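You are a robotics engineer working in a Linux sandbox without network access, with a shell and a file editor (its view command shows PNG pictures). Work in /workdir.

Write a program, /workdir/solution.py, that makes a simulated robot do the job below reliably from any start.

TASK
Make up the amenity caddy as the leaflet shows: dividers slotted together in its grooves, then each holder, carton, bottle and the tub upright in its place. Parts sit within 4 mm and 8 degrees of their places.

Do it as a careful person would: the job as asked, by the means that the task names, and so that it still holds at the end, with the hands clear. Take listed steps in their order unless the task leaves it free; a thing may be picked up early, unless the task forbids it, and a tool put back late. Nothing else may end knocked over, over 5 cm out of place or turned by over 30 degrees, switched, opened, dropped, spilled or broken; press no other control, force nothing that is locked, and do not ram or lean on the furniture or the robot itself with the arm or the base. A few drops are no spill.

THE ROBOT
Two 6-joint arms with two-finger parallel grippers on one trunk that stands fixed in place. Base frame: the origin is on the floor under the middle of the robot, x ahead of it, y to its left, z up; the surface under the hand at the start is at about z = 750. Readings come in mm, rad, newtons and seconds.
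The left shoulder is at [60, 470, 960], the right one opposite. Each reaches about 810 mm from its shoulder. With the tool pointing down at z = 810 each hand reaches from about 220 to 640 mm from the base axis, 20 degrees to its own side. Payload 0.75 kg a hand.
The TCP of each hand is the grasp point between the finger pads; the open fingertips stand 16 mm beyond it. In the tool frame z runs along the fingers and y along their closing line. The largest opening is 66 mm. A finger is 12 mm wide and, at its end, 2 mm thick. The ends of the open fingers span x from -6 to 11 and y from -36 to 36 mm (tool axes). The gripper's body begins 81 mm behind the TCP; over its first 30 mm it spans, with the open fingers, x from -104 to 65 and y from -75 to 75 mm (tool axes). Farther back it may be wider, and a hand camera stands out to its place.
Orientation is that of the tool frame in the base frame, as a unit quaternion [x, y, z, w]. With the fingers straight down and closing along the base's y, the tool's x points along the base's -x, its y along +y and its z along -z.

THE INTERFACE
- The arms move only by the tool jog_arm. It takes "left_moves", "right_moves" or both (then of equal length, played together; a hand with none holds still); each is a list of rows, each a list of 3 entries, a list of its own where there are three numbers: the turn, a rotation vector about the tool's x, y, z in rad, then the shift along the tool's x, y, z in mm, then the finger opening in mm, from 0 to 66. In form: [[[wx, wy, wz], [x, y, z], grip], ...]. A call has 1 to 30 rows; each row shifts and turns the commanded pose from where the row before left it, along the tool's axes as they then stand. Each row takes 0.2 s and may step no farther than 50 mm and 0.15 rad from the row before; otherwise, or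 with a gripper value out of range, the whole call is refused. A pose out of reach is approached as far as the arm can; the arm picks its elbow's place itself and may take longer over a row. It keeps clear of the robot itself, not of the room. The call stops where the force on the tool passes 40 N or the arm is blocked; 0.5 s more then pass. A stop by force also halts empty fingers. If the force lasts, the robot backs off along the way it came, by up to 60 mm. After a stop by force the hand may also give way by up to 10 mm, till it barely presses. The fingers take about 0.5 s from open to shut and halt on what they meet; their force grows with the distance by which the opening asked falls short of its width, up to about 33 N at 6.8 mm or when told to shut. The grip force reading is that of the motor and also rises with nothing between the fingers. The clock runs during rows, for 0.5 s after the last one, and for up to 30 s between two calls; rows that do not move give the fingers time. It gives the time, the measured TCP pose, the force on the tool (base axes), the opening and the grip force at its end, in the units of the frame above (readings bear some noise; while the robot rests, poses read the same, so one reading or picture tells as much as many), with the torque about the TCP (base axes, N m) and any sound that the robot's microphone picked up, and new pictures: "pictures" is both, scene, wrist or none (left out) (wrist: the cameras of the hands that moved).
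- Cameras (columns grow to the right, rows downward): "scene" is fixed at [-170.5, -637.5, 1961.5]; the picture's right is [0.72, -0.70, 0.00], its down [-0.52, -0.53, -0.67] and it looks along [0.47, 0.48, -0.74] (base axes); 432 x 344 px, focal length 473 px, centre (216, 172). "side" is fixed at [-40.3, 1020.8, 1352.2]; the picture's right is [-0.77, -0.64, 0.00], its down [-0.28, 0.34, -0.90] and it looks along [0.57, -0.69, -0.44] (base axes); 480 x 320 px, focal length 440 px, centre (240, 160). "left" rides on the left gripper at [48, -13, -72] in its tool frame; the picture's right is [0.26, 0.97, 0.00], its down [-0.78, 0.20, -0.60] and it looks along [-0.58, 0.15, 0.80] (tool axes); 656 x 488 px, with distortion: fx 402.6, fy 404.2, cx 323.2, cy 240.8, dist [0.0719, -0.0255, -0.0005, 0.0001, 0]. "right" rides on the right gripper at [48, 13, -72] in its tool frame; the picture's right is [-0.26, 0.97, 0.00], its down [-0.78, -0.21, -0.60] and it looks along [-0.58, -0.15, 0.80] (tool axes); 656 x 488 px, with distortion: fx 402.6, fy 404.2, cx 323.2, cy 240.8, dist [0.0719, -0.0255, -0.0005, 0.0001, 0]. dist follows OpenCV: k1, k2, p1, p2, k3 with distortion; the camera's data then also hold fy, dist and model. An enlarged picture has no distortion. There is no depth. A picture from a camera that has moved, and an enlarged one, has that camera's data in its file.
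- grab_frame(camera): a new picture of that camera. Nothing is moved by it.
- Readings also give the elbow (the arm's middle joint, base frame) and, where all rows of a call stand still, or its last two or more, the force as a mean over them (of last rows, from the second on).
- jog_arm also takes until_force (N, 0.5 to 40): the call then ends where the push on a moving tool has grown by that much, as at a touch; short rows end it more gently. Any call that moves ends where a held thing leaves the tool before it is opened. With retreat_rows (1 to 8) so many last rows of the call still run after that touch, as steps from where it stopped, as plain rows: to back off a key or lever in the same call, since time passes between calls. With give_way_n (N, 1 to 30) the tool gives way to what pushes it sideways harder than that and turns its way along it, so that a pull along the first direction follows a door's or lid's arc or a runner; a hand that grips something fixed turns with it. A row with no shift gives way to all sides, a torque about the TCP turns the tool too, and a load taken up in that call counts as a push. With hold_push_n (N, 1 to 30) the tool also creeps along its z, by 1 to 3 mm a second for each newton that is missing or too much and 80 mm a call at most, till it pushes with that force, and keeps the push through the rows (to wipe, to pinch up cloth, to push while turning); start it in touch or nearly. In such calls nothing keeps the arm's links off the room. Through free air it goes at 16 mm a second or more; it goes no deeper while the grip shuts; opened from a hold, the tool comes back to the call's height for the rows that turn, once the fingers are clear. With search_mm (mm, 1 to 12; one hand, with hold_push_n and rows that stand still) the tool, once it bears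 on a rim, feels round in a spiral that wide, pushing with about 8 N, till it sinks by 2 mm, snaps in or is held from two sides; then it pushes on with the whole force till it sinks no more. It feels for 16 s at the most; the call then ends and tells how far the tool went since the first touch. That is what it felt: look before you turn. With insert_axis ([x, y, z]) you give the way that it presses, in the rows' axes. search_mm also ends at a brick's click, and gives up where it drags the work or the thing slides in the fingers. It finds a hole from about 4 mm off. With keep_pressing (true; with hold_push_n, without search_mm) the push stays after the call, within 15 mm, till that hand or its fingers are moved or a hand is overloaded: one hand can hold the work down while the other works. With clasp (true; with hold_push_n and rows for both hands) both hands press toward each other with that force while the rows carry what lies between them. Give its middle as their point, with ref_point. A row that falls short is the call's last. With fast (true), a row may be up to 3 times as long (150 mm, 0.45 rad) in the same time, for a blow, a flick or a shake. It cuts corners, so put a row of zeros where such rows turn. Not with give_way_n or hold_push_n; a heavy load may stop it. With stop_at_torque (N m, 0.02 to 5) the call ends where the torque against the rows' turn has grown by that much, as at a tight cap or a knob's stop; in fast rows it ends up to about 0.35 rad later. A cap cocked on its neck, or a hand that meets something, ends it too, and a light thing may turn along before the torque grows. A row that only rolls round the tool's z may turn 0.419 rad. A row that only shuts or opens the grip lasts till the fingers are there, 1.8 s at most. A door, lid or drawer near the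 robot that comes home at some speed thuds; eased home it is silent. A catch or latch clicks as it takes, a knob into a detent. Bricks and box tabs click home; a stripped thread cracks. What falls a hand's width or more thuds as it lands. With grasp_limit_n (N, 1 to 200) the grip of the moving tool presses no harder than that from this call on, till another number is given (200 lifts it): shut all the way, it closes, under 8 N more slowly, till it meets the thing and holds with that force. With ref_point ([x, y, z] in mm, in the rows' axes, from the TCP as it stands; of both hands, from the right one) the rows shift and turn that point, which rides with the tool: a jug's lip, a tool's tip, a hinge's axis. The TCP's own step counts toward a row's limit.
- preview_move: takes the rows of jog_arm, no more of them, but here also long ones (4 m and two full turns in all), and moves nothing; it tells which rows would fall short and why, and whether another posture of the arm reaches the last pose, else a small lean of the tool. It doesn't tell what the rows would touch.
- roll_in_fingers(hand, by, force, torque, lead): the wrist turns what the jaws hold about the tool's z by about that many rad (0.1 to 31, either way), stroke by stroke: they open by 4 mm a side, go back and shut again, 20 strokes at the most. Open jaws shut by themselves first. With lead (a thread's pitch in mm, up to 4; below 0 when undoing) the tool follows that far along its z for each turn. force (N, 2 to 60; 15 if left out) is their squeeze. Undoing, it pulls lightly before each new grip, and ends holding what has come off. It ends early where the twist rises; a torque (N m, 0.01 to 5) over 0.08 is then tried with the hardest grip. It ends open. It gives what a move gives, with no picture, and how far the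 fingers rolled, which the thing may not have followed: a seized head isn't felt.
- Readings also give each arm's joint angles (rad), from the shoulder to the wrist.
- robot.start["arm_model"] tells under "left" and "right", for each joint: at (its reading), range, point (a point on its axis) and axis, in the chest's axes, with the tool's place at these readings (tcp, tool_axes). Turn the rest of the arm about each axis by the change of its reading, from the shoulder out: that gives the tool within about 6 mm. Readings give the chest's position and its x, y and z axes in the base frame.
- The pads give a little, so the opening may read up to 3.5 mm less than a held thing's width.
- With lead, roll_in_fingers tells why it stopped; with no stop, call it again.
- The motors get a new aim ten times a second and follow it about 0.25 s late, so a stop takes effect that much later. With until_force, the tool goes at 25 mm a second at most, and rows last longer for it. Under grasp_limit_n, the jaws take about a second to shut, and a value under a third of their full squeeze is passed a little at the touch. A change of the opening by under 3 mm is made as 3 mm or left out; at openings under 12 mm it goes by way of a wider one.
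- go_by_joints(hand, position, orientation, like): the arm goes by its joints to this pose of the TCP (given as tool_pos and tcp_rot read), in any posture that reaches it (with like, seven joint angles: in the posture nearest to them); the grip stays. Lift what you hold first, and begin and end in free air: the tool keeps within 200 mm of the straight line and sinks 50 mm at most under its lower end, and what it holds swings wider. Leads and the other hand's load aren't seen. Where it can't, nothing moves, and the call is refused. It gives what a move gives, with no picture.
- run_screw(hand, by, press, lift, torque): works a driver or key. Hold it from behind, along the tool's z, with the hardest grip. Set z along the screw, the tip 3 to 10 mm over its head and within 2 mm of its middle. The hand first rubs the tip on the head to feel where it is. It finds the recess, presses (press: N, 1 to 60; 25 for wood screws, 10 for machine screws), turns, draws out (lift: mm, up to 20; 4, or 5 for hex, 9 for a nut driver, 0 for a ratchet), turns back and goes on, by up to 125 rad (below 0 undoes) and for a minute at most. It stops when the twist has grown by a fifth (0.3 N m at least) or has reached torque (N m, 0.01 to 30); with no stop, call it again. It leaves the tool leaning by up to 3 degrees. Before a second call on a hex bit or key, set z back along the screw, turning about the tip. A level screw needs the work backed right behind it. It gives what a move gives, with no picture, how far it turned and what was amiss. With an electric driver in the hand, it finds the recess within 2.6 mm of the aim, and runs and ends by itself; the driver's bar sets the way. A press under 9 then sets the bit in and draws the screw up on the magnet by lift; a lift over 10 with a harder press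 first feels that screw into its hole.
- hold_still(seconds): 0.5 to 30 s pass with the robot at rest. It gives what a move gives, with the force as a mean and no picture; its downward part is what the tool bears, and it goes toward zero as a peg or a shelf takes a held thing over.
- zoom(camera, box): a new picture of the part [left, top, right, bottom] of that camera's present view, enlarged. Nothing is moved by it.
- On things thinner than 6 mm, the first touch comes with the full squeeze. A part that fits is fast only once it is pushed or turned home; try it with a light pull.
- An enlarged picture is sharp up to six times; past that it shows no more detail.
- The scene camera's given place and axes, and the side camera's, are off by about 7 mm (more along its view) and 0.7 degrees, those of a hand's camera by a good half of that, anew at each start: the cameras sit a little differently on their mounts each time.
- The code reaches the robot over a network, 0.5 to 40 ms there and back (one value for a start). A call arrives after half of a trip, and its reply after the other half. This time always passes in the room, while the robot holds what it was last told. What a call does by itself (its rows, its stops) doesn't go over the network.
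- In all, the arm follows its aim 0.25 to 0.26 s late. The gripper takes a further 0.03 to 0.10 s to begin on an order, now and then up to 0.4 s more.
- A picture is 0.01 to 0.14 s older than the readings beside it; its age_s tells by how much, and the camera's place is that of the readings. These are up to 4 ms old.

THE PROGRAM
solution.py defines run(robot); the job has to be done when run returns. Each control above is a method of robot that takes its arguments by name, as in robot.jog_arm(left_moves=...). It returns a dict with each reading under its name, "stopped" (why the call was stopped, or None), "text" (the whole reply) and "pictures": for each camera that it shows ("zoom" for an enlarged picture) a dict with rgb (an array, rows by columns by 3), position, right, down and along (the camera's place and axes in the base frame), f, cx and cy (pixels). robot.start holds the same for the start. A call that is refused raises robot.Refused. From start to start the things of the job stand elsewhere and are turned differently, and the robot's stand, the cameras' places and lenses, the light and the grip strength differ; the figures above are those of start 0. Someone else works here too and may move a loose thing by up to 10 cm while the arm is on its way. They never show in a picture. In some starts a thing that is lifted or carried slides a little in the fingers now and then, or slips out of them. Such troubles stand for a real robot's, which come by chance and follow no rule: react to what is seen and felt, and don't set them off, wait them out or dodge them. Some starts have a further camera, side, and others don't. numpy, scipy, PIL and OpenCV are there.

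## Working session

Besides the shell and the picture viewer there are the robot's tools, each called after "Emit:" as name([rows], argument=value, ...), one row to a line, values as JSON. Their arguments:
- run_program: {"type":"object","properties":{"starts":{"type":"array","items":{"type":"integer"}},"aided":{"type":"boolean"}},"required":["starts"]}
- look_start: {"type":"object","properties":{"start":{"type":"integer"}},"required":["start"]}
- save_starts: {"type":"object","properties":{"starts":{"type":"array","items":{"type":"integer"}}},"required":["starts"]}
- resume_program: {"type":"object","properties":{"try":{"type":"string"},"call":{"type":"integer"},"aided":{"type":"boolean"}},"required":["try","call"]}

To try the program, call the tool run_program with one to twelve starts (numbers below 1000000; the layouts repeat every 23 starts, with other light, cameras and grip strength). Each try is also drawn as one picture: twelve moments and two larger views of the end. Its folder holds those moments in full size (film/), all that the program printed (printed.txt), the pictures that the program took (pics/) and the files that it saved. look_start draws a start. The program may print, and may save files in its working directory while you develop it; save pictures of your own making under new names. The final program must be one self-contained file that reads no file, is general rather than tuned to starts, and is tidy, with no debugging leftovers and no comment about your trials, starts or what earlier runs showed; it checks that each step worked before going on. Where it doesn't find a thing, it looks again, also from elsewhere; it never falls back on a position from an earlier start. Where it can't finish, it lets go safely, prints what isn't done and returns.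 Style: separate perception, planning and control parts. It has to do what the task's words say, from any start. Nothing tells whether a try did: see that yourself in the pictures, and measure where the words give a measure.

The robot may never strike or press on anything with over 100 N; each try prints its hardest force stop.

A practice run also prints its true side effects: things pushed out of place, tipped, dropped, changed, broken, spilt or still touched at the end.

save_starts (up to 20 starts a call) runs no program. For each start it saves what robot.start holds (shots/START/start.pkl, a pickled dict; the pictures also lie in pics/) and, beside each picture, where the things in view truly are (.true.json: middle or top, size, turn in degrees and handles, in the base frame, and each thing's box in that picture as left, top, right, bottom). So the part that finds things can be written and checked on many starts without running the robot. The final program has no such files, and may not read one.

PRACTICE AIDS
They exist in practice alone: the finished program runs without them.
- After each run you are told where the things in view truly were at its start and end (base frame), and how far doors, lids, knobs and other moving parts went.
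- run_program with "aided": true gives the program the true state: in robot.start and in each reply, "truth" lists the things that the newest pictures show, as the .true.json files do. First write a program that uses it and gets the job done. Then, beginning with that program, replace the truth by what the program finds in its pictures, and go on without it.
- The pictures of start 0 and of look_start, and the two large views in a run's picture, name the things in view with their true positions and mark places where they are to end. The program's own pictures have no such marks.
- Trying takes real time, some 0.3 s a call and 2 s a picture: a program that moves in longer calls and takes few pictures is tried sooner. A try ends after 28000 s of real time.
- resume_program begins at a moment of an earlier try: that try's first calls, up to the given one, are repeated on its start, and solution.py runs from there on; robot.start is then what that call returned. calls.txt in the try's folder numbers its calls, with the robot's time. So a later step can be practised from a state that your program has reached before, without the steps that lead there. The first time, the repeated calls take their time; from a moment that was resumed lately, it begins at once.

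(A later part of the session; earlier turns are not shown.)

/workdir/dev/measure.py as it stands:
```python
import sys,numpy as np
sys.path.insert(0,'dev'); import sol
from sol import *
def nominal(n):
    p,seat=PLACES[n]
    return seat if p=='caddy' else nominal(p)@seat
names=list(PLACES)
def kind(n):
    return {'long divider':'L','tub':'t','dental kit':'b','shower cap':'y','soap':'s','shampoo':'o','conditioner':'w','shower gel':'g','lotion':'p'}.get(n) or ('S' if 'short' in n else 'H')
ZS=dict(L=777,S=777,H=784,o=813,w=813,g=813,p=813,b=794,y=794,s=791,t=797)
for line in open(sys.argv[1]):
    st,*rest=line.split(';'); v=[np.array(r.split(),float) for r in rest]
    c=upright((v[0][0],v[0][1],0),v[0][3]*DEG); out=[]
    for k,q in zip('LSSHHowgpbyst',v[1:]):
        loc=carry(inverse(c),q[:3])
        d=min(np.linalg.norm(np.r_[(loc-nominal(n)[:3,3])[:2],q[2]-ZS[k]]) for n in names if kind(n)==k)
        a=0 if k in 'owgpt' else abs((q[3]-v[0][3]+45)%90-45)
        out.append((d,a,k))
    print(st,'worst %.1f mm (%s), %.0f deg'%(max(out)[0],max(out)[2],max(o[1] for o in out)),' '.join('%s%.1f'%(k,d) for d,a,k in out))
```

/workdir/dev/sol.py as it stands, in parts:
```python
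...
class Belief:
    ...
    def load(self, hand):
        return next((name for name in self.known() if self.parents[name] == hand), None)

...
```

Emit:
run_program(starts=[160,155,137,170,171,172,173,174,175,176,177,178])

```text
start 160: the program ran to its end; ended at 825 s after 572 calls; force stops 0; side effects: none; picture: runs/028_start160/film.png
truly, at the start (base frame, mm): amenity caddy middle [533.0, 35.0, 772.0], turned -96.0 degrees; long divider middle [462.0, 340.0, 772.0], turned -90.0 degrees; short divider middle [402.0, 408.0, 772.0], turned -90.0 degrees; short divider middle [402.0, 272.0, 772.0], turned -90.0 degrees; bottle holder middle [523.0, 411.0, 779.0], turned -179.0 degrees; bottle holder middle [542.0, 280.0, 779.0], turned -90.0 degrees; orange shampoo bottle middle [550.0, -274.0, 802.0], turned -90.0 degrees; white conditioner bottle middle [550.0, -158.0, 802.0], turned -90.0 degrees; green shower gel bottle middle [550.0, -332.0, 802.0], turned -90.0 degrees; pink lotion bottle middle [550.0, -216.0, 802.0], turned -90.0 degrees; blue dental kit carton middle [412.0, -300.0, 789.0], turned -90.0 degrees; yellow shower cap carton middle [412.0, -190.0, 789.0], turned -90.0 degrees; purple soap carton middle [480.0, -185.0, 786.0], turned -90.0 degrees; teal cotton pad tub middle [480.0, -300.0, 792.0], turned -90.0 degrees; toiletries tray middle [480.0, -245.0, 755.0], turned -90.0 degrees
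truly, at the end (base frame, mm): amenity caddy middle [518.0, 29.0, 772.0], turned -90.0 degrees; long divider middle [508.0, 28.0, 777.0], turned -90.0 degrees; short divider middle [518.0, 58.0, 777.0], turned 0.0 degrees; short divider middle [517.0, -30.0, 777.0], turned -1.0 degrees; bottle holder middle [539.0, 13.0, 784.0], turned 89.0 degrees; bottle holder middle [539.0, 103.0, 784.0], turned -90.0 degrees; orange shampoo bottle middle [539.0, 123.0, 813.0], turned 4.0 degrees; white conditioner bottle middle [538.0, 84.0, 813.0], turned 0.0 degrees; green shower gel bottle middle [539.0, 33.0, 813.0], turned -46.0 degrees; pink lotion bottle middle [538.0, -5.0, 813.0], turned -33.0 degrees; blue dental kit carton middle [488.0, 102.0, 794.0], turned -90.0 degrees; yellow shower cap carton middle [490.0, 14.0, 794.0], turned -91.0 degrees; purple soap carton middle [486.0, -58.0, 791.0], turned -91.0 degrees; teal cotton pad tub middle [538.0, -59.0, 797.0], turned -46.0 degrees; fittings tray middle [480.0, 340.0, 759.0], turned -90.0 degrees; toiletries tray middle [480.0, -245.0, 755.0], turned -90.0 degrees
calls 572 pics 205 sim 825s real 2243s cpu 66s

start 155: the program ran to its end; ended at 873 s after 609 calls; force stops 0; side effects: none; picture: runs/028_start155/film.png
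truly, at the start (base frame, mm): amenity caddy middle [573.0, 98.0, 772.0], turned -97.0 degrees; long divider middle [512.0, 390.0, 772.0], turned -90.0 degrees; short divider middle [452.0, 458.0, 772.0], turned -90.0 degrees; short divider middle [452.0, 322.0, 772.0], turned -90.0 degrees; bottle holder middle [582.0, 477.0, 779.0], turned -32.0 degrees; bottle holder middle [573.0, 310.0, 779.0], turned 83.0 degrees; orange shampoo bottle middle [607.0, -219.0, 802.0], turned -90.0 degrees; white conditioner bottle middle [606.0, -103.0, 802.0], turned -90.0 degrees; green shower gel bottle middle [607.0, -277.0, 802.0], turned -90.0 degrees; pink lotion bottle middle [607.0, -161.0, 802.0], turned -90.0 degrees; blue dental kit carton middle [469.0, -246.0, 789.0], turned -90.0 degrees; yellow shower cap carton middle [469.0, -136.0, 789.0], turned -90.0 degrees; purple soap carton middle [537.0, -131.0, 786.0], turned -90.0 degrees; teal cotton pad tub middle [538.0, -229.0, 792.0], turned -152.0 degrees; fittings tray middle [530.0, 390.0, 759.0], turned -90.0 degrees; toiletries tray middle [537.0, -191.0, 755.0], turned -90.0 degrees
truly, at the end (base frame, mm): amenity caddy middle [562.0, 94.0, 772.0], turned -92.0 degrees; long divider middle [552.0, 93.0, 777.0], turned -92.0 degrees; short divider middle [560.0, 35.0, 777.0], turned -2.0 degrees; short divider middle [563.0, 123.0, 777.0], turned -2.0 degrees; bottle holder middle [583.0, 78.0, 784.0], turned -92.0 degrees; bottle holder middle [585.0, 168.0, 784.0], turned -91.0 degrees; orange shampoo bottle middle [586.0, 188.0, 813.0], turned -28.0 degrees; white conditioner bottle middle [585.0, 149.0, 813.0], turned -6.0 degrees; green shower gel bottle middle [584.0, 96.0, 813.0], turned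 -46.0 degrees; pink lotion bottle middle [582.0, 59.0, 813.0], turned -11.0 degrees; blue dental kit carton middle [536.0, 168.0, 794.0], turned -92.0 degrees; yellow shower cap carton middle [533.0, 82.0, 794.0], turned -92.0 degrees; purple soap carton middle [531.0, 5.0, 791.0], turned -92.0 degrees; teal cotton pad tub middle [579.0, 5.0, 797.0], turned -123.0 degrees; fittings tray middle [530.0, 390.0, 759.0], turned -90.0 degrees; toiletries tray middle [537.0, -191.0, 755.0], turned -90.0 degrees
calls 609 pics 216 sim 873s real 2471s cpu 71s

start 137: the program ran to its end; ended at 747 s after 536 calls; force stops 0; side effects: none; picture: runs/028_start137/film.png
truly, at the start (base frame, mm): amenity caddy middle [533.0, 35.0, 772.0], turned -96.0 degrees; long divider middle [462.0, 340.0, 772.0], turned -90.0 degrees; short divider middle [402.0, 408.0, 772.0], turned -90.0 degrees; short divider middle [402.0, 272.0, 772.0], turned -90.0 degrees; bottle holder middle [523.0, 411.0, 779.0], turned -179.0 degrees; bottle holder middle [542.0, 280.0, 779.0], turned -90.0 degrees; orange shampoo bottle middle [550.0, -274.0, 802.0], turned -90.0 degrees; white conditioner bottle middle [550.0, -158.0, 802.0], turned -90.0 degrees; green shower gel bottle middle [550.0, -332.0, 802.0], turned -90.0 degrees; pink lotion bottle middle [550.0, -216.0, 802.0], turned -90.0 degrees; blue dental kit carton middle [412.0, -300.0, 789.0], turned -90.0 degrees; yellow shower cap carton middle [412.0, -190.0, 789.0], turned -90.0 degrees; purple soap carton middle [480.0, -185.0, 786.0], turned -90.0 degrees; teal cotton pad tub middle [480.0, -300.0, 792.0], turned -90.0 degrees; fittings tray middle [480.0, 340.0, 759.0], turned -90.0 degrees;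 toiletries tray middle [480.0, -245.0, 755.0], turned -90.0 degrees
truly, at the end (base frame, mm): amenity caddy middle [519.0, 32.0, 772.0], turned -91.0 degrees; long divider middle [509.0, 32.0, 777.0], turned -91.0 degrees; short divider middle [519.0, 61.0, 777.0], turned -1.0 degrees; short divider middle [518.0, -27.0, 777.0], turned -1.0 degrees; bottle holder middle [539.0, 16.0, 784.0], turned 89.0 degrees; bottle holder middle [540.0, 105.0, 784.0], turned -90.0 degrees; orange shampoo bottle middle [540.0, 125.0, 813.0], turned -2.0 degrees; white conditioner bottle middle [541.0, 87.0, 813.0], turned -1.0 degrees; green shower gel bottle middle [540.0, 36.0, 813.0], turned -50.0 degrees; pink lotion bottle middle [538.0, -3.0, 813.0], turned -64.0 degrees; blue dental kit carton middle [490.0, 104.0, 794.0], turned -90.0 degrees; yellow shower cap carton middle [491.0, 20.0, 794.0], turned -91.0 degrees; purple soap carton middle [488.0, -55.0, 791.0], turned -91.0 degrees; teal cotton pad tub middle [538.0, -55.0, 797.0], turned -92.0 degrees; fittings tray middle [480.0, 340.0, 759.0], turned -90.0 degrees; toiletries tray middle [480.0, -245.0, 755.0], turned -90.0 degrees
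calls 536 pics 194 sim 747s real 2076s cpu 59s

start 170: the program ran to its end; ended at 850 s after 597 calls; force stops 0; side effects: none; picture: runs/028_start170/film.png
truly, at the start (base frame, mm): amenity caddy middle [496.0, -64.0, 772.0], turned -96.0 degrees; long divider middle [463.0, 240.0, 772.0], turned -91.0 degrees; short divider middle [403.0, 308.0, 772.0], turned -91.0 degrees; short divider middle [402.0, 172.0, 772.0], turned -91.0 degrees; bottle holder middle [543.0, 299.0, 779.0], turned -91.0 degrees; bottle holder middle [528.0, 149.0, 779.0], turned 96.0 degrees; orange shampoo bottle middle [555.0, -368.0, 802.0], turned -89.0 degrees; white conditioner bottle middle [553.0, -252.0, 802.0], turned -89.0 degrees; green shower gel bottle middle [555.0, -426.0, 802.0], turned -89.0 degrees; pink lotion bottle middle [554.0, -310.0, 802.0], turned -89.0 degrees; blue dental kit carton middle [417.0, -396.0, 789.0], turned -89.0 degrees; yellow shower cap carton middle [415.0, -286.0, 789.0], turned -89.0 degrees; purple soap carton middle [497.0, -290.0, 786.0], turned -59.0 degrees; teal cotton pad tub middle [485.0, -395.0, 792.0], turned -89.0 degrees; toiletries tray middle [484.0, -340.0, 755.0], turned -89.0 degrees; fittings tray middle [481.0, 239.0, 759.0], turned -91.0 degrees
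truly, at the end (base frame, mm): amenity caddy middle [484.0, -55.0, 772.0], turned -88.0 degrees; long divider middle [474.0, -56.0, 777.0], turned -88.0 degrees; short divider middle [483.0, -26.0, 777.0], turned 2.0 degrees; short divider middle [486.0, -114.0, 777.0], turned 2.0 degrees; bottle holder middle [502.0, 17.0, 784.0], turned -88.0 degrees; bottle holder middle [506.0, -71.0, 784.0], turned 92.0 degrees; orange shampoo bottle middle [502.0, 38.0, 813.0], turned -14.0 degrees; white conditioner bottle middle [504.0, -3.0, 813.0], turned 2.0 degrees; green shower gel bottle middle [505.0, -52.0, 813.0], turned -26.0 degrees; pink lotion bottle middle [507.0, -89.0, 813.0], turned -34.0 degrees; blue dental kit carton middle [452.0, 16.0, 794.0], turned -88.0 degrees; yellow shower cap carton middle [457.0, -71.0, 794.0], turned -88.0 degrees; purple soap carton middle [457.0, -144.0, 791.0], turned -89.0 degrees; teal cotton pad tub middle [508.0, -142.0, 797.0], turned -38.0 degrees; toiletries tray middle [484.0, -340.0, 755.0], turned -89.0 degrees; fittings tray middle [478.0, 240.0, 759.0], turned -90.0 degrees
calls 597 pics 215 sim 850s real 2380s cpu 74s

start 171: the program ran to its end; ended at 712 s after 506 calls; force stops 0; side effects: none; picture: runs/028_start171/film.png
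truly, at the start (base frame, mm): amenity caddy middle [566.0, 43.0, 772.0], turned -99.0 degrees; long divider middle [512.0, 340.0, 772.0], turned -90.0 degrees; short divider middle [452.0, 408.0, 772.0], turned -90.0 degrees; short divider middle [452.0, 272.0, 772.0], turned -90.0 degrees; bottle holder middle [591.0, 357.0, 779.0], turned -89.0 degrees; bottle holder middle [580.0, 239.0, 779.0], turned 173.0 degrees; orange shampoo bottle middle [600.0, -274.0, 802.0], turned -90.0 degrees; white conditioner bottle middle [600.0, -158.0, 802.0], turned -90.0 degrees; green shower gel bottle middle [600.0, -332.0, 802.0], turned -90.0 degrees; pink lotion bottle middle [543.0, -230.0, 802.0], turned 130.0 degrees; blue dental kit carton middle [462.0, -300.0, 789.0], turned -90.0 degrees; yellow shower cap carton middle [462.0, -190.0, 789.0], turned -90.0 degrees; purple soap carton middle [535.0, -165.0, 786.0], turned 151.0 degrees; teal cotton pad tub middle [526.0, -320.0, 792.0], turned -2.0 degrees; toiletries tray middle [530.0, -245.0, 755.0], turned -90.0 degrees; fittings tray middle [530.0, 340.0, 759.0], turned -90.0 degrees
truly, at the end (base frame, mm): amenity caddy middle [556.0, 29.0, 772.0], turned -92.0 degrees; long divider middle [546.0, 29.0, 777.0], turned -92.0 degrees; short divider middle [554.0, -30.0, 777.0], turned -2.0 degrees; short divider middle [557.0, 58.0, 777.0], turned -1.0 degrees; bottle holder middle [578.0, 101.0, 784.0], turned 89.0 degrees; bottle holder middle [577.0, 13.0, 784.0], turned 88.0 degrees; orange shampoo bottle middle [579.0, 120.0, 813.0], turned -1.0 degrees; white conditioner bottle middle [579.0, 82.0, 813.0], turned -48.0 degrees; green shower gel bottle middle [576.0, 32.0, 813.0], turned -45.0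 degrees; pink lotion bottle middle [576.0, -6.0, 813.0], turned 157.0 degrees; blue dental kit carton middle [529.0, 102.0, 794.0], turned -91.0 degrees; yellow shower cap carton middle [527.0, 16.0, 794.0], turned -92.0 degrees; purple soap carton middle [523.0, -58.0, 791.0], turned 88.0 degrees; teal cotton pad tub middle [574.0, -61.0, 797.0], turned 42.0 degrees; fittings tray middle [530.0, 340.0, 759.0], turned -90.0 degrees; toiletries tray middle [530.0, -245.0, 755.0], turned -90.0 degrees
calls 506 pics 188 sim 712s real 1960s cpu 62s

start 172: the program ran to its end; ended at 798 s after 572 calls; force stops 0; side effects: none; picture: runs/028_start172/film.png
truly, at the start (base frame, mm): amenity caddy middle [562.0, 58.0, 772.0], turned -90.0 degrees; long divider middle [512.0, 340.0, 772.0], turned -90.0 degrees; short divider middle [452.0, 408.0, 772.0], turned -90.0 degrees; short divider middle [452.0, 272.0, 772.0], turned -90.0 degrees; bottle holder middle [592.0, 400.0, 779.0], turned -90.0 degrees; bottle holder middle [577.0, 274.0, 779.0], turned 33.0 degrees; orange shampoo bottle middle [605.0, -277.0, 802.0], turned -92.0 degrees; white conditioner bottle middle [608.0, -161.0, 802.0], turned -92.0 degrees; green shower gel bottle middle [603.0, -335.0, 802.0], turned -92.0 degrees; pink lotion bottle middle [589.0, -221.0, 802.0], turned 8.0 degrees; blue dental kit carton middle [466.0, -299.0, 789.0], turned -92.0 degrees; yellow shower cap carton middle [469.0, -189.0, 789.0], turned -92.0 degrees; purple soap carton middle [537.0, -186.0, 786.0], turned -92.0 degrees; teal cotton pad tub middle [534.0, -301.0, 792.0], turned -92.0 degrees; folded teal t-shirt middle [555.0, -548.0, 781.0], turned -89.0 degrees; fittings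 tray middle [530.0, 340.0, 759.0], turned -90.0 degrees
truly, at the end (base frame, mm): amenity caddy middle [548.0, 43.0, 772.0], turned -91.0 degrees; long divider middle [538.0, 43.0, 777.0], turned -92.0 degrees; short divider middle [546.0, -16.0, 777.0], turned -1.0 degrees; short divider middle [549.0, 72.0, 777.0], turned -1.0 degrees; bottle holder middle [569.0, 26.0, 784.0], turned -91.0 degrees; bottle holder middle [571.0, 114.0, 784.0], turned -91.0 degrees; orange shampoo bottle middle [572.0, 134.0, 813.0], turned -35.0 degrees; white conditioner bottle middle [571.0, 94.0, 813.0], turned 12.0 degrees; green shower gel bottle middle [569.0, 45.0, 813.0], turned -46.0 degrees; pink lotion bottle middle [568.0, 6.0, 813.0], turned 34.0 degrees; blue dental kit carton middle [521.0, 117.0, 794.0], turned -91.0 degrees; yellow shower cap carton middle [518.0, 29.0, 794.0], turned -91.0 degrees; purple soap carton middle [515.0, -46.0, 791.0], turned -92.0 degrees; teal cotton pad tub middle [568.0, -48.0, 797.0], turned -50.0 degrees; fittings tray middle [529.0, 340.0, 759.0], turned -90.0 degrees; toiletries tray middle [536.0, -246.0, 755.0], turned -92.0 degrees
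calls 572 pics 203 sim 798s real 2192s cpu 66s

start 173: the program ran to its end; ended at 763 s after 553 calls; force stops 0; side effects: none; picture: runs/028_start173/film.png
truly, at the start (base frame, mm): amenity caddy middle [577.0, 83.0, 772.0], turned -97.0 degrees; long divider middle [517.0, 391.0, 772.0], turned -92.0 degrees; short divider middle [460.0, 461.0, 772.0], turned -92.0 degrees; short divider middle [455.0, 325.0, 772.0], turned -92.0 degrees; bottle holder middle [589.0, 442.0, 779.0], turned -104.0 degrees; bottle holder middle [595.0, 328.0, 779.0], turned -92.0 degrees; orange shampoo bottle middle [603.0, -233.0, 802.0], turned -91.0 degrees; white conditioner bottle middle [606.0, -117.0, 802.0], turned -91.0 degrees; green shower gel bottle middle [601.0, -291.0, 802.0], turned -91.0 degrees; pink lotion bottle middle [604.0, -175.0, 802.0], turned -91.0 degrees; blue dental kit carton middle [464.0, -255.0, 789.0], turned -91.0 degrees; yellow shower cap carton middle [467.0, -145.0, 789.0], turned -91.0 degrees; purple soap carton middle [552.0, -145.0, 786.0], turned 75.0 degrees; teal cotton pad tub middle [533.0, -285.0, 792.0], turned -28.0 degrees; toiletries tray middle [533.0, -202.0, 755.0], turned -91.0 degrees; folded teal t-shirt middle [555.0, -498.0, 781.0], turned -89.0 degrees
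truly, at the end (base frame, mm): amenity caddy middle [563.0, 74.0, 772.0], turned -91.0 degrees; long divider middle [553.0, 75.0, 777.0], turned -91.0 degrees; short divider middle [562.0, 17.0, 777.0], turned -2.0 degrees; short divider middle [564.0, 104.0, 777.0], turned -1.0 degrees; bottle holder middle [583.0, 59.0, 784.0], turned 88.0 degrees; bottle holder middle [586.0, 147.0, 784.0], turned 89.0 degrees; orange shampoo bottle middle [586.0, 167.0, 813.0], turned -31.0 degrees; white conditioner bottle middle [586.0, 127.0, 813.0], turned -4.0 degrees; green shower gel bottle middle [584.0, 79.0, 813.0], turned -49.0 degrees; pink lotion bottle middle [582.0, 39.0, 813.0], turned -35.0 degrees; blue dental kit carton middle [536.0, 148.0, 794.0], turned -91.0 degrees; yellow shower cap carton middle [535.0, 62.0, 794.0], turned -91.0 degrees; purple soap carton middle [533.0, -11.0, 791.0], turned 88.0 degrees; teal cotton pad tub middle [582.0, -14.0, 797.0], turned 12.0 degrees; fittings tray middle [534.0, 390.0, 759.0], turned -92.0 degrees; toiletries tray middle [533.0, -202.0, 755.0], turned -91.0 degrees
calls 553 pics 195 sim 763s real 2061s cpu 63s

start 174: the program ran to its end; ended at 762 s after 539 calls; force stops 0; side effects: none; picture: runs/028_start174/film.png
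truly, at the start (base frame, mm): amenity caddy middle [526.0, -58.0, 772.0], turned -94.0 degrees; long divider middle [472.0, 240.0, 772.0], turned -90.0 degrees; short divider middle [413.0, 308.0, 772.0], turned -90.0 degrees; short divider middle [412.0, 172.0, 772.0], turned -90.0 degrees; bottle holder middle [530.0, 300.0, 779.0], turned 72.0 degrees; bottle holder middle [531.0, 167.0, 779.0], turned 112.0 degrees; orange shampoo bottle middle [550.0, -374.0, 802.0], turned -90.0 degrees; white conditioner bottle middle [550.0, -258.0, 802.0], turned -90.0 degrees; green shower gel bottle middle [550.0, -432.0, 802.0], turned -90.0 degrees; pink lotion bottle middle [550.0, -316.0, 802.0], turned -90.0 degrees; blue dental kit carton middle [412.0, -400.0, 789.0], turned -90.0 degrees; yellow shower cap carton middle [412.0, -290.0, 789.0], turned -90.0 degrees; purple soap carton middle [462.0, -332.0, 786.0], turned 103.0 degrees; teal cotton pad tub middle [480.0, -400.0, 792.0], turned -90.0 degrees; fittings tray middle [490.0, 240.0, 759.0], turned -90.0 degrees; toiletries tray middle [480.0, -345.0, 755.0], turned -90.0 degrees
truly, at the end (base frame, mm): amenity caddy middle [513.0, -51.0, 772.0], turned -88.0 degrees; long divider middle [503.0, -52.0, 777.0], turned -88.0 degrees; short divider middle [512.0, -21.0, 777.0], turned 2.0 degrees; short divider middle [515.0, -110.0, 777.0], turned 2.0 degrees; bottle holder middle [532.0, 23.0, 784.0], turned 92.0 degrees; bottle holder middle [534.0, -66.0, 784.0], turned 92.0 degrees; orange shampoo bottle middle [531.0, 42.0, 813.0], turned 2.0 degrees; white conditioner bottle middle [533.0, 3.0, 813.0], turned 1.0 degrees; green shower gel bottle middle [534.0, -47.0, 813.0], turned -26.0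 degrees; pink lotion bottle middle [535.0, -85.0, 813.0], turned -44.0 degrees; blue dental kit carton middle [483.0, 22.0, 794.0], turned -88.0 degrees; yellow shower cap carton middle [485.0, -67.0, 794.0], turned -88.0 degrees; purple soap carton middle [488.0, -139.0, 791.0], turned 91.0 degrees; teal cotton pad tub middle [537.0, -137.0, 797.0], turned 2.0 degrees; toiletries tray middle [480.0, -345.0, 755.0], turned -90.0 degrees; fittings tray middle [489.0, 240.0, 759.0], turned -90.0 degrees
calls 539 pics 195 sim 762s real 2098s cpu 65s

start 175: the program ran to its end; ended at 790 s after 550 calls; force stops 0; side effects: none; picture: runs/028_start175/film.png
truly, at the start (base frame, mm): amenity caddy middle [554.0, 84.0, 772.0], turned -93.0 degrees; long divider middle [512.0, 390.0, 772.0], turned -90.0 degrees; short divider middle [452.0, 458.0, 772.0], turned -90.0 degrees; short divider middle [452.0, 322.0, 772.0], turned -90.0 degrees; bottle holder middle [584.0, 476.0, 779.0], turned -62.0 degrees; bottle holder middle [587.0, 307.0, 779.0], turned -52.0 degrees; orange shampoo bottle middle [600.0, -224.0, 802.0], turned -90.0 degrees; white conditioner bottle middle [600.0, -108.0, 802.0], turned -90.0 degrees; green shower gel bottle middle [600.0, -282.0, 802.0], turned -90.0 degrees; pink lotion bottle middle [600.0, -166.0, 802.0], turned -90.0 degrees; blue dental kit carton middle [462.0, -250.0, 789.0], turned -90.0 degrees; yellow shower cap carton middle [462.0, -140.0, 789.0], turned -90.0 degrees; purple soap carton middle [534.0, -154.0, 786.0], turned -127.0 degrees; teal cotton pad tub middle [530.0, -250.0, 792.0], turned -90.0 degrees; toiletries tray middle [530.0, -195.0, 755.0], turned -90.0 degrees
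truly, at the end (base frame, mm): amenity caddy middle [544.0, 81.0, 772.0], turned -91.0 degrees; long divider middle [535.0, 81.0, 777.0], turned -91.0 degrees; short divider middle [543.0, 23.0, 777.0], turned -1.0 degrees; short divider middle [545.0, 111.0, 777.0], turned -1.0 degrees; bottle holder middle [565.0, 65.0, 784.0], turned -91.0 degrees; bottle holder middle [567.0, 154.0, 784.0], turned -91.0 degrees; orange shampoo bottle middle [568.0, 174.0, 813.0], turned -30.0 degrees; white conditioner bottle middle [567.0, 135.0, 813.0], turned -3.0 degrees; green shower gel bottle middle [566.0, 84.0, 813.0], turned -46.0 degrees; pink lotion bottle middle [565.0, 45.0, 813.0], turned -32.0 degrees; blue dental kit carton middle [517.0, 154.0, 794.0], turned -91.0 degrees; yellow shower cap carton middle [516.0, 68.0, 794.0], turned -91.0 degrees; purple soap carton middle [514.0, -8.0, 791.0], turned 88.0 degrees; teal cotton pad tub middle [562.0, -8.0, 797.0], turned -51.0 degrees; fittings tray middle [529.0, 390.0, 759.0], turned -90.0 degrees; toiletries tray middle [530.0, -195.0, 755.0], turned -90.0 degrees
calls 550 pics 197 sim 790s real 2158s cpu 76s

start 176: the program ran to its end; ended at 748 s after 545 calls; force stops 0; side effects: none; picture: runs/028_start176/film.png
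truly, at the start (base frame, mm): amenity caddy middle [569.0, 97.0, 772.0], turned -99.0 degrees; long divider middle [512.0, 390.0, 772.0], turned -90.0 degrees; short divider middle [452.0, 458.0, 772.0], turned -90.0 degrees; short divider middle [452.0, 322.0, 772.0], turned -90.0 degrees; bottle holder middle [592.0, 450.0, 779.0], turned -90.0 degrees; bottle holder middle [569.0, 321.0, 779.0], turned -103.0 degrees; orange shampoo bottle middle [600.0, -224.0, 802.0], turned -90.0 degrees; white conditioner bottle middle [600.0, -108.0, 802.0], turned -90.0 degrees; green shower gel bottle middle [600.0, -282.0, 802.0], turned -90.0 degrees; pink lotion bottle middle [600.0, -166.0, 802.0], turned -90.0 degrees; blue dental kit carton middle [462.0, -250.0, 789.0], turned -90.0 degrees; yellow shower cap carton middle [462.0, -140.0, 789.0], turned -90.0 degrees; purple soap carton middle [537.0, -115.0, 786.0], turned 158.0 degrees; teal cotton pad tub middle [522.0, -283.0, 792.0], turned 4.0 degrees; toiletries tray middle [530.0, -195.0, 755.0], turned -90.0 degrees
truly, at the end (base frame, mm): amenity caddy middle [557.0, 94.0, 772.0], turned -91.0 degrees; long divider middle [547.0, 94.0, 777.0], turned -91.0 degrees; short divider middle [555.0, 35.0, 777.0], turned -2.0 degrees; short divider middle [558.0, 124.0, 777.0], turned -1.0 degrees; bottle holder middle [577.0, 78.0, 784.0], turned -92.0 degrees; bottle holder middle [579.0, 168.0, 784.0], turned 89.0 degrees; orange shampoo bottle middle [580.0, 188.0, 813.0], turned -17.0 degrees; white conditioner bottle middle [579.0, 149.0, 813.0], turned -5.0 degrees; green shower gel bottle middle [578.0, 97.0, 813.0], turned -47.0 degrees; pink lotion bottle middle [576.0, 58.0, 813.0], turned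 -17.0 degrees; blue dental kit carton middle [530.0, 169.0, 794.0], turned -91.0 degrees; yellow shower cap carton middle [528.0, 82.0, 794.0], turned -92.0 degrees; purple soap carton middle [526.0, 7.0, 791.0], turned 88.0 degrees; teal cotton pad tub middle [575.0, 7.0, 797.0], turned 47.0 degrees; fittings tray middle [530.0, 390.0, 759.0], turned -90.0 degrees; toiletries tray middle [530.0, -195.0, 755.0], turned -90.0 degrees
calls 545 pics 197 sim 748s real 2129s cpu 59s

start 177: the program ran to its end; ended at 789 s after 574 calls; force stops 0; side effects: none; picture: runs/028_start177/film.png
truly, at the start (base frame, mm): amenity caddy middle [558.0, -14.0, 772.0], turned -95.0 degrees; long divider middle [513.0, 281.0, 772.0], turned -89.0 degrees; short divider middle [453.0, 348.0, 772.0], turned -89.0 degrees; short divider middle [454.0, 212.0, 772.0], turned -89.0 degrees; bottle holder middle [599.0, 358.0, 779.0], turned 4.0 degrees; bottle holder middle [594.0, 222.0, 779.0], turned -89.0 degrees; orange shampoo bottle middle [604.0, -342.0, 802.0], turned -92.0 degrees; white conditioner bottle middle [586.0, -228.0, 802.0], turned -68.0 degrees; green shower gel bottle middle [602.0, -400.0, 802.0], turned -92.0 degrees; pink lotion bottle middle [605.0, -284.0, 802.0], turned -92.0 degrees; blue dental kit carton middle [465.0, -364.0, 789.0], turned -92.0 degrees; yellow shower cap carton middle [468.0, -254.0, 789.0], turned -92.0 degrees; purple soap carton middle [537.0, -291.0, 786.0], turned 91.0 degrees; teal cotton pad tub middle [533.0, -366.0, 792.0], turned -92.0 degrees; fittings tray middle [531.0, 281.0, 759.0], turned -89.0 degrees; folded teal t-shirt middle [555.0, -598.0, 781.0], turned -89.0 degrees
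truly, at the end (base frame, mm): amenity caddy middle [551.0, -21.0, 772.0], turned -89.0 degrees; long divider middle [541.0, -21.0, 777.0], turned -89.0 degrees; short divider middle [552.0, -78.0, 777.0], turned 2.0 degrees; short divider middle [550.0, 9.0, 777.0], turned 1.0 degrees; bottle holder middle [573.0, -34.0, 784.0], turned -89.0 degrees; bottle holder middle [570.0, 53.0, 784.0], turned -88.0 degrees; orange shampoo bottle middle [570.0, 72.0, 813.0], turned -25.0 degrees; white conditioner bottle middle [571.0, 34.0, 813.0], turned -21.0 degrees; green shower gel bottle middle [573.0, -14.0, 813.0], turned -37.0 degrees; pink lotion bottle middle [573.0, -54.0, 813.0], turned -45.0 degrees; blue dental kit carton middle [520.0, 50.0, 794.0], turned -88.0 degrees; yellow shower cap carton middle [522.0, -35.0, 794.0], turned -89.0 degrees; purple soap carton middle [522.0, -109.0, 791.0], turned 90.0 degrees; teal cotton pad tub middle [574.0, -106.0, 797.0], turned -31.0 degrees; fittings tray middle [530.0, 281.0, 759.0], turned -90.0 degrees; toiletries tray middle [535.0, -311.0, 755.0], turned -92.0 degrees
calls 574 pics 204 sim 788s real 2232s cpu 63s

start 178: the program ran to its end; ended at 822 s after 587 calls; force stops 0; side effects: none; picture: runs/028_start178/film.png
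truly, at the start (base frame, mm): amenity caddy middle [573.0, 98.0, 772.0], turned -97.0 degrees; long divider middle [512.0, 390.0, 772.0], turned -90.0 degrees; short divider middle [452.0, 458.0, 772.0], turned -90.0 degrees; short divider middle [452.0, 322.0, 772.0], turned -90.0 degrees; bottle holder middle [582.0, 477.0, 779.0], turned -32.0 degrees; bottle holder middle [573.0, 310.0, 779.0], turned 83.0 degrees; orange shampoo bottle middle [607.0, -219.0, 802.0], turned -90.0 degrees; white conditioner bottle middle [607.0, -103.0, 802.0], turned -90.0 degrees; green shower gel bottle middle [607.0, -277.0, 802.0], turned -90.0 degrees; pink lotion bottle middle [607.0, -161.0, 802.0], turned -90.0 degrees; blue dental kit carton middle [469.0, -246.0, 789.0], turned -90.0 degrees; yellow shower cap carton middle [469.0, -136.0, 789.0], turned -90.0 degrees; purple soap carton middle [537.0, -130.0, 786.0], turned -90.0 degrees; teal cotton pad tub middle [538.0, -228.0, 792.0], turned -151.0 degrees; toiletries tray middle [537.0, -190.0, 755.0], turned -90.0 degrees; fittings tray middle [530.0, 390.0, 759.0], turned -90.0 degrees
truly, at the end (base frame, mm): amenity caddy middle [566.0, 95.0, 772.0], turned -91.0 degrees; long divider middle [556.0, 95.0, 777.0], turned -91.0 degrees; short divider middle [565.0, 36.0, 777.0], turned -1.0 degrees; short divider middle [567.0, 124.0, 777.0], turned -1.0 degrees; bottle holder middle [587.0, 80.0, 784.0], turned -91.0 degrees; bottle holder middle [588.0, 167.0, 784.0], turned -91.0 degrees; orange shampoo bottle middle [589.0, 187.0, 813.0], turned -14.0 degrees; white conditioner bottle middle [588.0, 148.0, 813.0], turned 0.0 degrees; green shower gel bottle middle [587.0, 99.0, 813.0], turned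 -46.0 degrees; pink lotion bottle middle [586.0, 61.0, 813.0], turned -16.0 degrees; blue dental kit carton middle [538.0, 169.0, 794.0], turned -91.0 degrees; yellow shower cap carton middle [537.0, 80.0, 794.0], turned -92.0 degrees; purple soap carton middle [536.0, 8.0, 791.0], turned -92.0 degrees; teal cotton pad tub middle [585.0, 7.0, 797.0], turned -127.0 degrees; fittings tray middle [532.0, 390.0, 759.0], turned -90.0 degrees; toiletries tray middle [537.0, -190.0, 755.0], turned -90.0 degrees
calls 587 pics 205 sim 822s real 2374s cpu 70s
```

```bash
cd /workdir && cat > tmp/end028.txt <<'E'
160;518 29 772 -90;508 28 777 -90;518 58 777 0;517 -30 777 -1;539 13 784 89;539 103 784 -90;539 123 813 0;538 84 813 0;539 33 813 0;538 -5 813 0;488 102 794 -90;490 14 794 -91;486 -58 791 -91;538 -59 797 0
155;562 94 772 -92;552 93 777 -92;560 35 777 -2;563 123 777 -2;583 78 784 -92;585 168 784 -91;586 188 813 0;585 149 813 0;584 96 813 0;582 59 813 0;536 168 794 -92;533 82 794 -92;531 5 791 -92;579 5 797 0
137;519 32 772 -91;509 32 777 -91;519 61 777 -1;518 -27 777 -1;539 16 784 89;540 105 784 -90;540 125 813 0;541 87 813 0;540 36 813 0;538 -3 813 0;490 104 794 -90;491 20 794 -91;488 -55 791 -91;538 -55 797 0
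170;484 -55 772 -88;474 -56 777 -88;483 -26 777 2;486 -114 777 2;502 17 784 -88;506 -71 784 92;502 38 813 0;504 -3 813 0;505 -52 813 0;507 -89 813 0;452 16 794 -88;457 -71 794 -88;457 -144 791 -89;508 -142 797 0
171;556 29 772 -92;546 29 777 -92;554 -30 777 -2;557 58 777 -1;578 101 784 89;577 13 784 88;579 120 813 0;579 82 813 0;576 32 813 0;576 -6 813 0;529 102 794 -91;527 16 794 -92;523 -58 791 88;574 -61 797 0
172;548 43 772 -91;538 43 777 -92;546 -16 777 -1;549 72 777 -1;569 26 784 -91;571 114 784 -91;572 134 813 0;571 94 813 0;569 45 813 0;568 6 813 0;521 117 794 -91;518 29 794 -91;515 -46 791 -92;568 -48 797 0
173;563 74 772 -91;553 75 777 -91;562 17 777 -2;564 104 777 -1;583 59 784 88;586 147 784 89;586 167 813 0;586 127 813 0;584 79 813 0;582 39 813 0;536 148 794 -91;535 62 794 -91;533 -11 791 88;582 -14 797 0
174;513 -51 772 -88;503 -52 777 -88;512 -21 777 2;515 -110 777 2;532 23 784 92;534 -66 784 92;531 42 813 0;533 3 813 0;534 -47 813 0;535 -85 813 0;483 22 794 -88;485 -67 794 -88;488 -139 791 91;537 -137 797 0
175;544 81 772 -91;535 81 777 -91;543 23 777 -1;545 111 777 -1;565 65 784 -91;567 154 784 -91;568 174 813 0;567 135 813 0;566 84 813 0;565 45 813 0;517 154 794 -91;516 68 794 -91;514 -8 791 88;562 -8 797 0
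176;557 94 772 -91;547 94 777 -91;555 35 777 -2;558 124 777 -1;577 78 784 -92;579 168 784 89;580 188 813 0;579 149 813 0;578 97 813 0;576 58 813 0;530 169 794 -91;528 82 794 -92;526 7 791 88;575 7 797 0
177;551 -21 772 -89;541 -21 777 -89;552 -78 777 2;550 9 777 1;573 -34 784 -89;570 53 784 -88;570 72 813 0;571 34 813 0;573 -14 813 0;573 -54 813 0;520 50 794 -88;522 -35 794 -89;522 -109 791 90;574 -106 797 0
178;566 95 772 -91;556 95 777 -91;565 36 777 -1;567 124 777 -1;587 80 784 -91;588 167 784 -91;589 187 813 0;588 148 813 0;587 99 813 0;586 61 813 0;538 169 794 -91;537 80 794 -92;536 8 791 -92;585 7 797 0
E
python3 dev/measure.py tmp/end028.txt; python3 dev/sum.py 028; python3 - <<'E'
import pickle,glob,numpy as np,collections
ch=collections.defaultdict(list)
for f in sorted(glob.glob('runs/028_start*/log.pkl')):
    L=pickle.load(open(f,'rb')); base={}; 
    for e in L:
        if e[0]!='call' or e[2]=='grab_frame': continue
        for h in ('left','right'):
            mv=e[3].get(h+'_moves')
            if mv and 'grasp_limit_n' in e[3]:
                base[h]=(e[4][h+'_opening'],e[1]) if mv[-1][2]==0 else None
            elif mv and mv[-1][2]>0: base[h]=None
            elif base.get(h):
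                ch[(f,h,base[h])].append(base[h][0]-e[4][h+'_opening'])
m=sorted(((max(v),k) for k,v in ch.items()),reverse=True)
for d,k in m[:6]: print(round(d,1),k)
E
```

```text
160 worst 2.6 mm (s), 1 deg L1.1 S0.5 S1.1 H1.7 H0.8 o1.1 w0.8 g1.3 p0.2 b0.8 y1.8 s2.6 t0.4
155 worst 2.8 mm (g), 1 deg L1.4 S0.5 S0.5 H1.5 H1.0 o1.6 w1.7 g2.8 p1.0 b1.4 y1.9 s2.6 t0.2
137 worst 2.8 mm (y), 1 deg L0.5 S0.7 S0.5 H1.1 H0.7 o0.9 w1.4 g0.9 p0.9 b2.3 y2.8 s0.8 t1.6
170 worst 3.4 mm (w), 1 deg L0.8 S0.5 S0.5 H2.4 H2.5 o1.4 w3.4 g2.9 p1.7 b1.7 y2.3 s0.4 t0.8
171 worst 1.8 mm (b), 1 deg L0.6 S0.5 S0.5 H1.3 H1.5 o1.6 w1.0 g1.4 p1.0 b1.8 y1.3 s0.2 t1.4
172 worst 3.4 mm (w), 1 deg L0.5 S1.1 S0.7 H2.4 H2.8 o2.8 w3.4 g2.7 p2.7 b1.5 y0.0 s2.1 t2.7
173 worst 3.0 mm (s), 1 deg L1.0 S1.5 S0.7 H0.1 H1.5 o1.1 w2.0 g0.8 p0.9 b1.5 y2.8 s3.0 t0.7
174 worst 2.3 mm (b), 1 deg L0.8 S0.5 S0.5 H1.4 H1.2 o1.4 w1.9 g1.9 p0.9 b2.3 y1.3 s2.1 t1.6
175 worst 2.3 mm (g), 1 deg L0.5 S0.5 S0.7 H1.5 H1.5 o2.1 w1.8 g2.3 p2.1 b1.9 y2.2 s1.8 t0.8
176 worst 2.2 mm (y), 1 deg L0.5 S1.1 S0.7 H1.1 H0.8 o1.6 w1.4 g1.8 p1.8 b1.6 y2.2 s0.8 t1.7
177 worst 3.1 mm (t), 1 deg L0.5 S1.5 S0.7 H1.9 H0.1 o0.7 w0.8 g2.5 p1.3 b2.2 y1.1 s1.1 t3.1
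178 worst 1.5 mm (s), 1 deg L0.5 S0.5 S0.7 H1.0 H1.5 o1.4 w1.2 g0.9 p0.5 b0.5 y1.4 s1.5 t0.7
137 surv@0i6 draw@14i1 lodi@31 fishdi@72 seshdi@113s1 fiho@155 seho@187 tub@222h2i1<los soap@261 shca@291 deki@325 shamp@355e4 condi@404 shge@436 lotio@473i4 push@519 747s
155 surv@0i8 draw@18h2i2 lodi@54e2 fishdi@100e2 seshdi@147 fiho@186 seho@219h2i1<los tub@258 soap@290 shca@323 deki@355h2i2ST<los shamp@405 condi@439h5i4e2 shge@504 lotio@536i4 push@583 873s
160 surv@0i6 draw@14h3i3 lodi@62 fishdi@102 seshdi@140 fiho@180 seho@211 tub@244 soap@278 shca@308h2i1 deki@345 shamp@379e2s3 condi@430i1 shge@469 lotio@501i4 push@546 825s
170 surv@0i8 draw@18h2i2 lodi@55s1 fishdi@101 seshdi@139e2s2 fiho@194 seho@225 tub@257 soap@292 shca@324 deki@354 shamp@386 condi@420 shge@451 lotio@484i4e2s5!sin!low push@570 850s
171 surv@0i6 draw@14i1 lodi@28e2 fishdi@74 seshdi@110s1 fiho@155 seho@188 tub@218 soap@251 shca@281 deki@313 shamp@348 condi@380 shge@411 lotio@444i4 push@489 712s
172 surv@0i6 draw@14h2i2 lodi@48 fishdi@89 seshdi@131e4s4 fiho@208 seho@242 tub@275 soap@309 shca@339 deki@371 shamp@402 condi@434 shge@466 lotio@500i4 push@545 798s
173 surv@0i6 draw@14h2i2 lodi@47e2 fishdi@94e2 seshdi@138 fiho@179 seho@213e2 tub@251 soap@284 shca@315 deki@346 shamp@379 condi@414 shge@447 lotio@481i4 push@526 763s
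174 surv@0i8 draw@18h2i2 lodi@48 fishdi@87 seshdi@127s1 fiho@169 seho@204 tub@233 soap@265 shca@297 deki@327e2 shamp@369 condi@404 shge@435 lotio@468i4 push@512 762s
175 surv@0i6<los draw@14h2i2 lodi@50 fishdi@92 seshdi@129s3 fiho@183 seho@217 tub@250h2i1 soap@288 shca@319 deki@349 shamp@382 condi@416 shge@447 lotio@480i4 push@523 790s
176 surv@0i6 draw@14h2i2 lodi@50s1 fishdi@93 seshdi@132e4 fiho@186 seho@221 tub@252 soap@286 shca@317 deki@348 shamp@379 condi@411 shge@441 lotio@473i4 push@519 748s
177 surv@0i6 draw@14h2i2 lodi@48e2 fishdi@93e2 seshdi@141e4s3 fiho@217 seho@250 tub@284 soap@315 shca@346 deki@377 shamp@408 condi@441 shge@473 lotio@507i4 push@552 788s
178 surv@0i6 draw@14h3i3<los lodi@52e2 fishdi@101e4 seshdi@156e2s2 fiho@216 seho@250 tub@284 soap@318 shca@351 deki@381 shamp@414 condi@448 shge@481 lotio@518i4 push@561 822s
30.9 ('runs/028_start155/log.pkl', 'right', (30.9, 365))
0.5 ('runs/028_start155/log.pkl', 'right', (29.4, 475))
0.4 ('runs/028_start137/log.pkl', 'right', (30.0, 363))
0.3 ('runs/028_start174/log.pkl', 'right', (29.2, 411))
0.3 ('runs/028_start160/log.pkl', 'right', (30.2, 386))
0.3 ('runs/028_start178/log.pkl', 'right', (51.0, 294))
```

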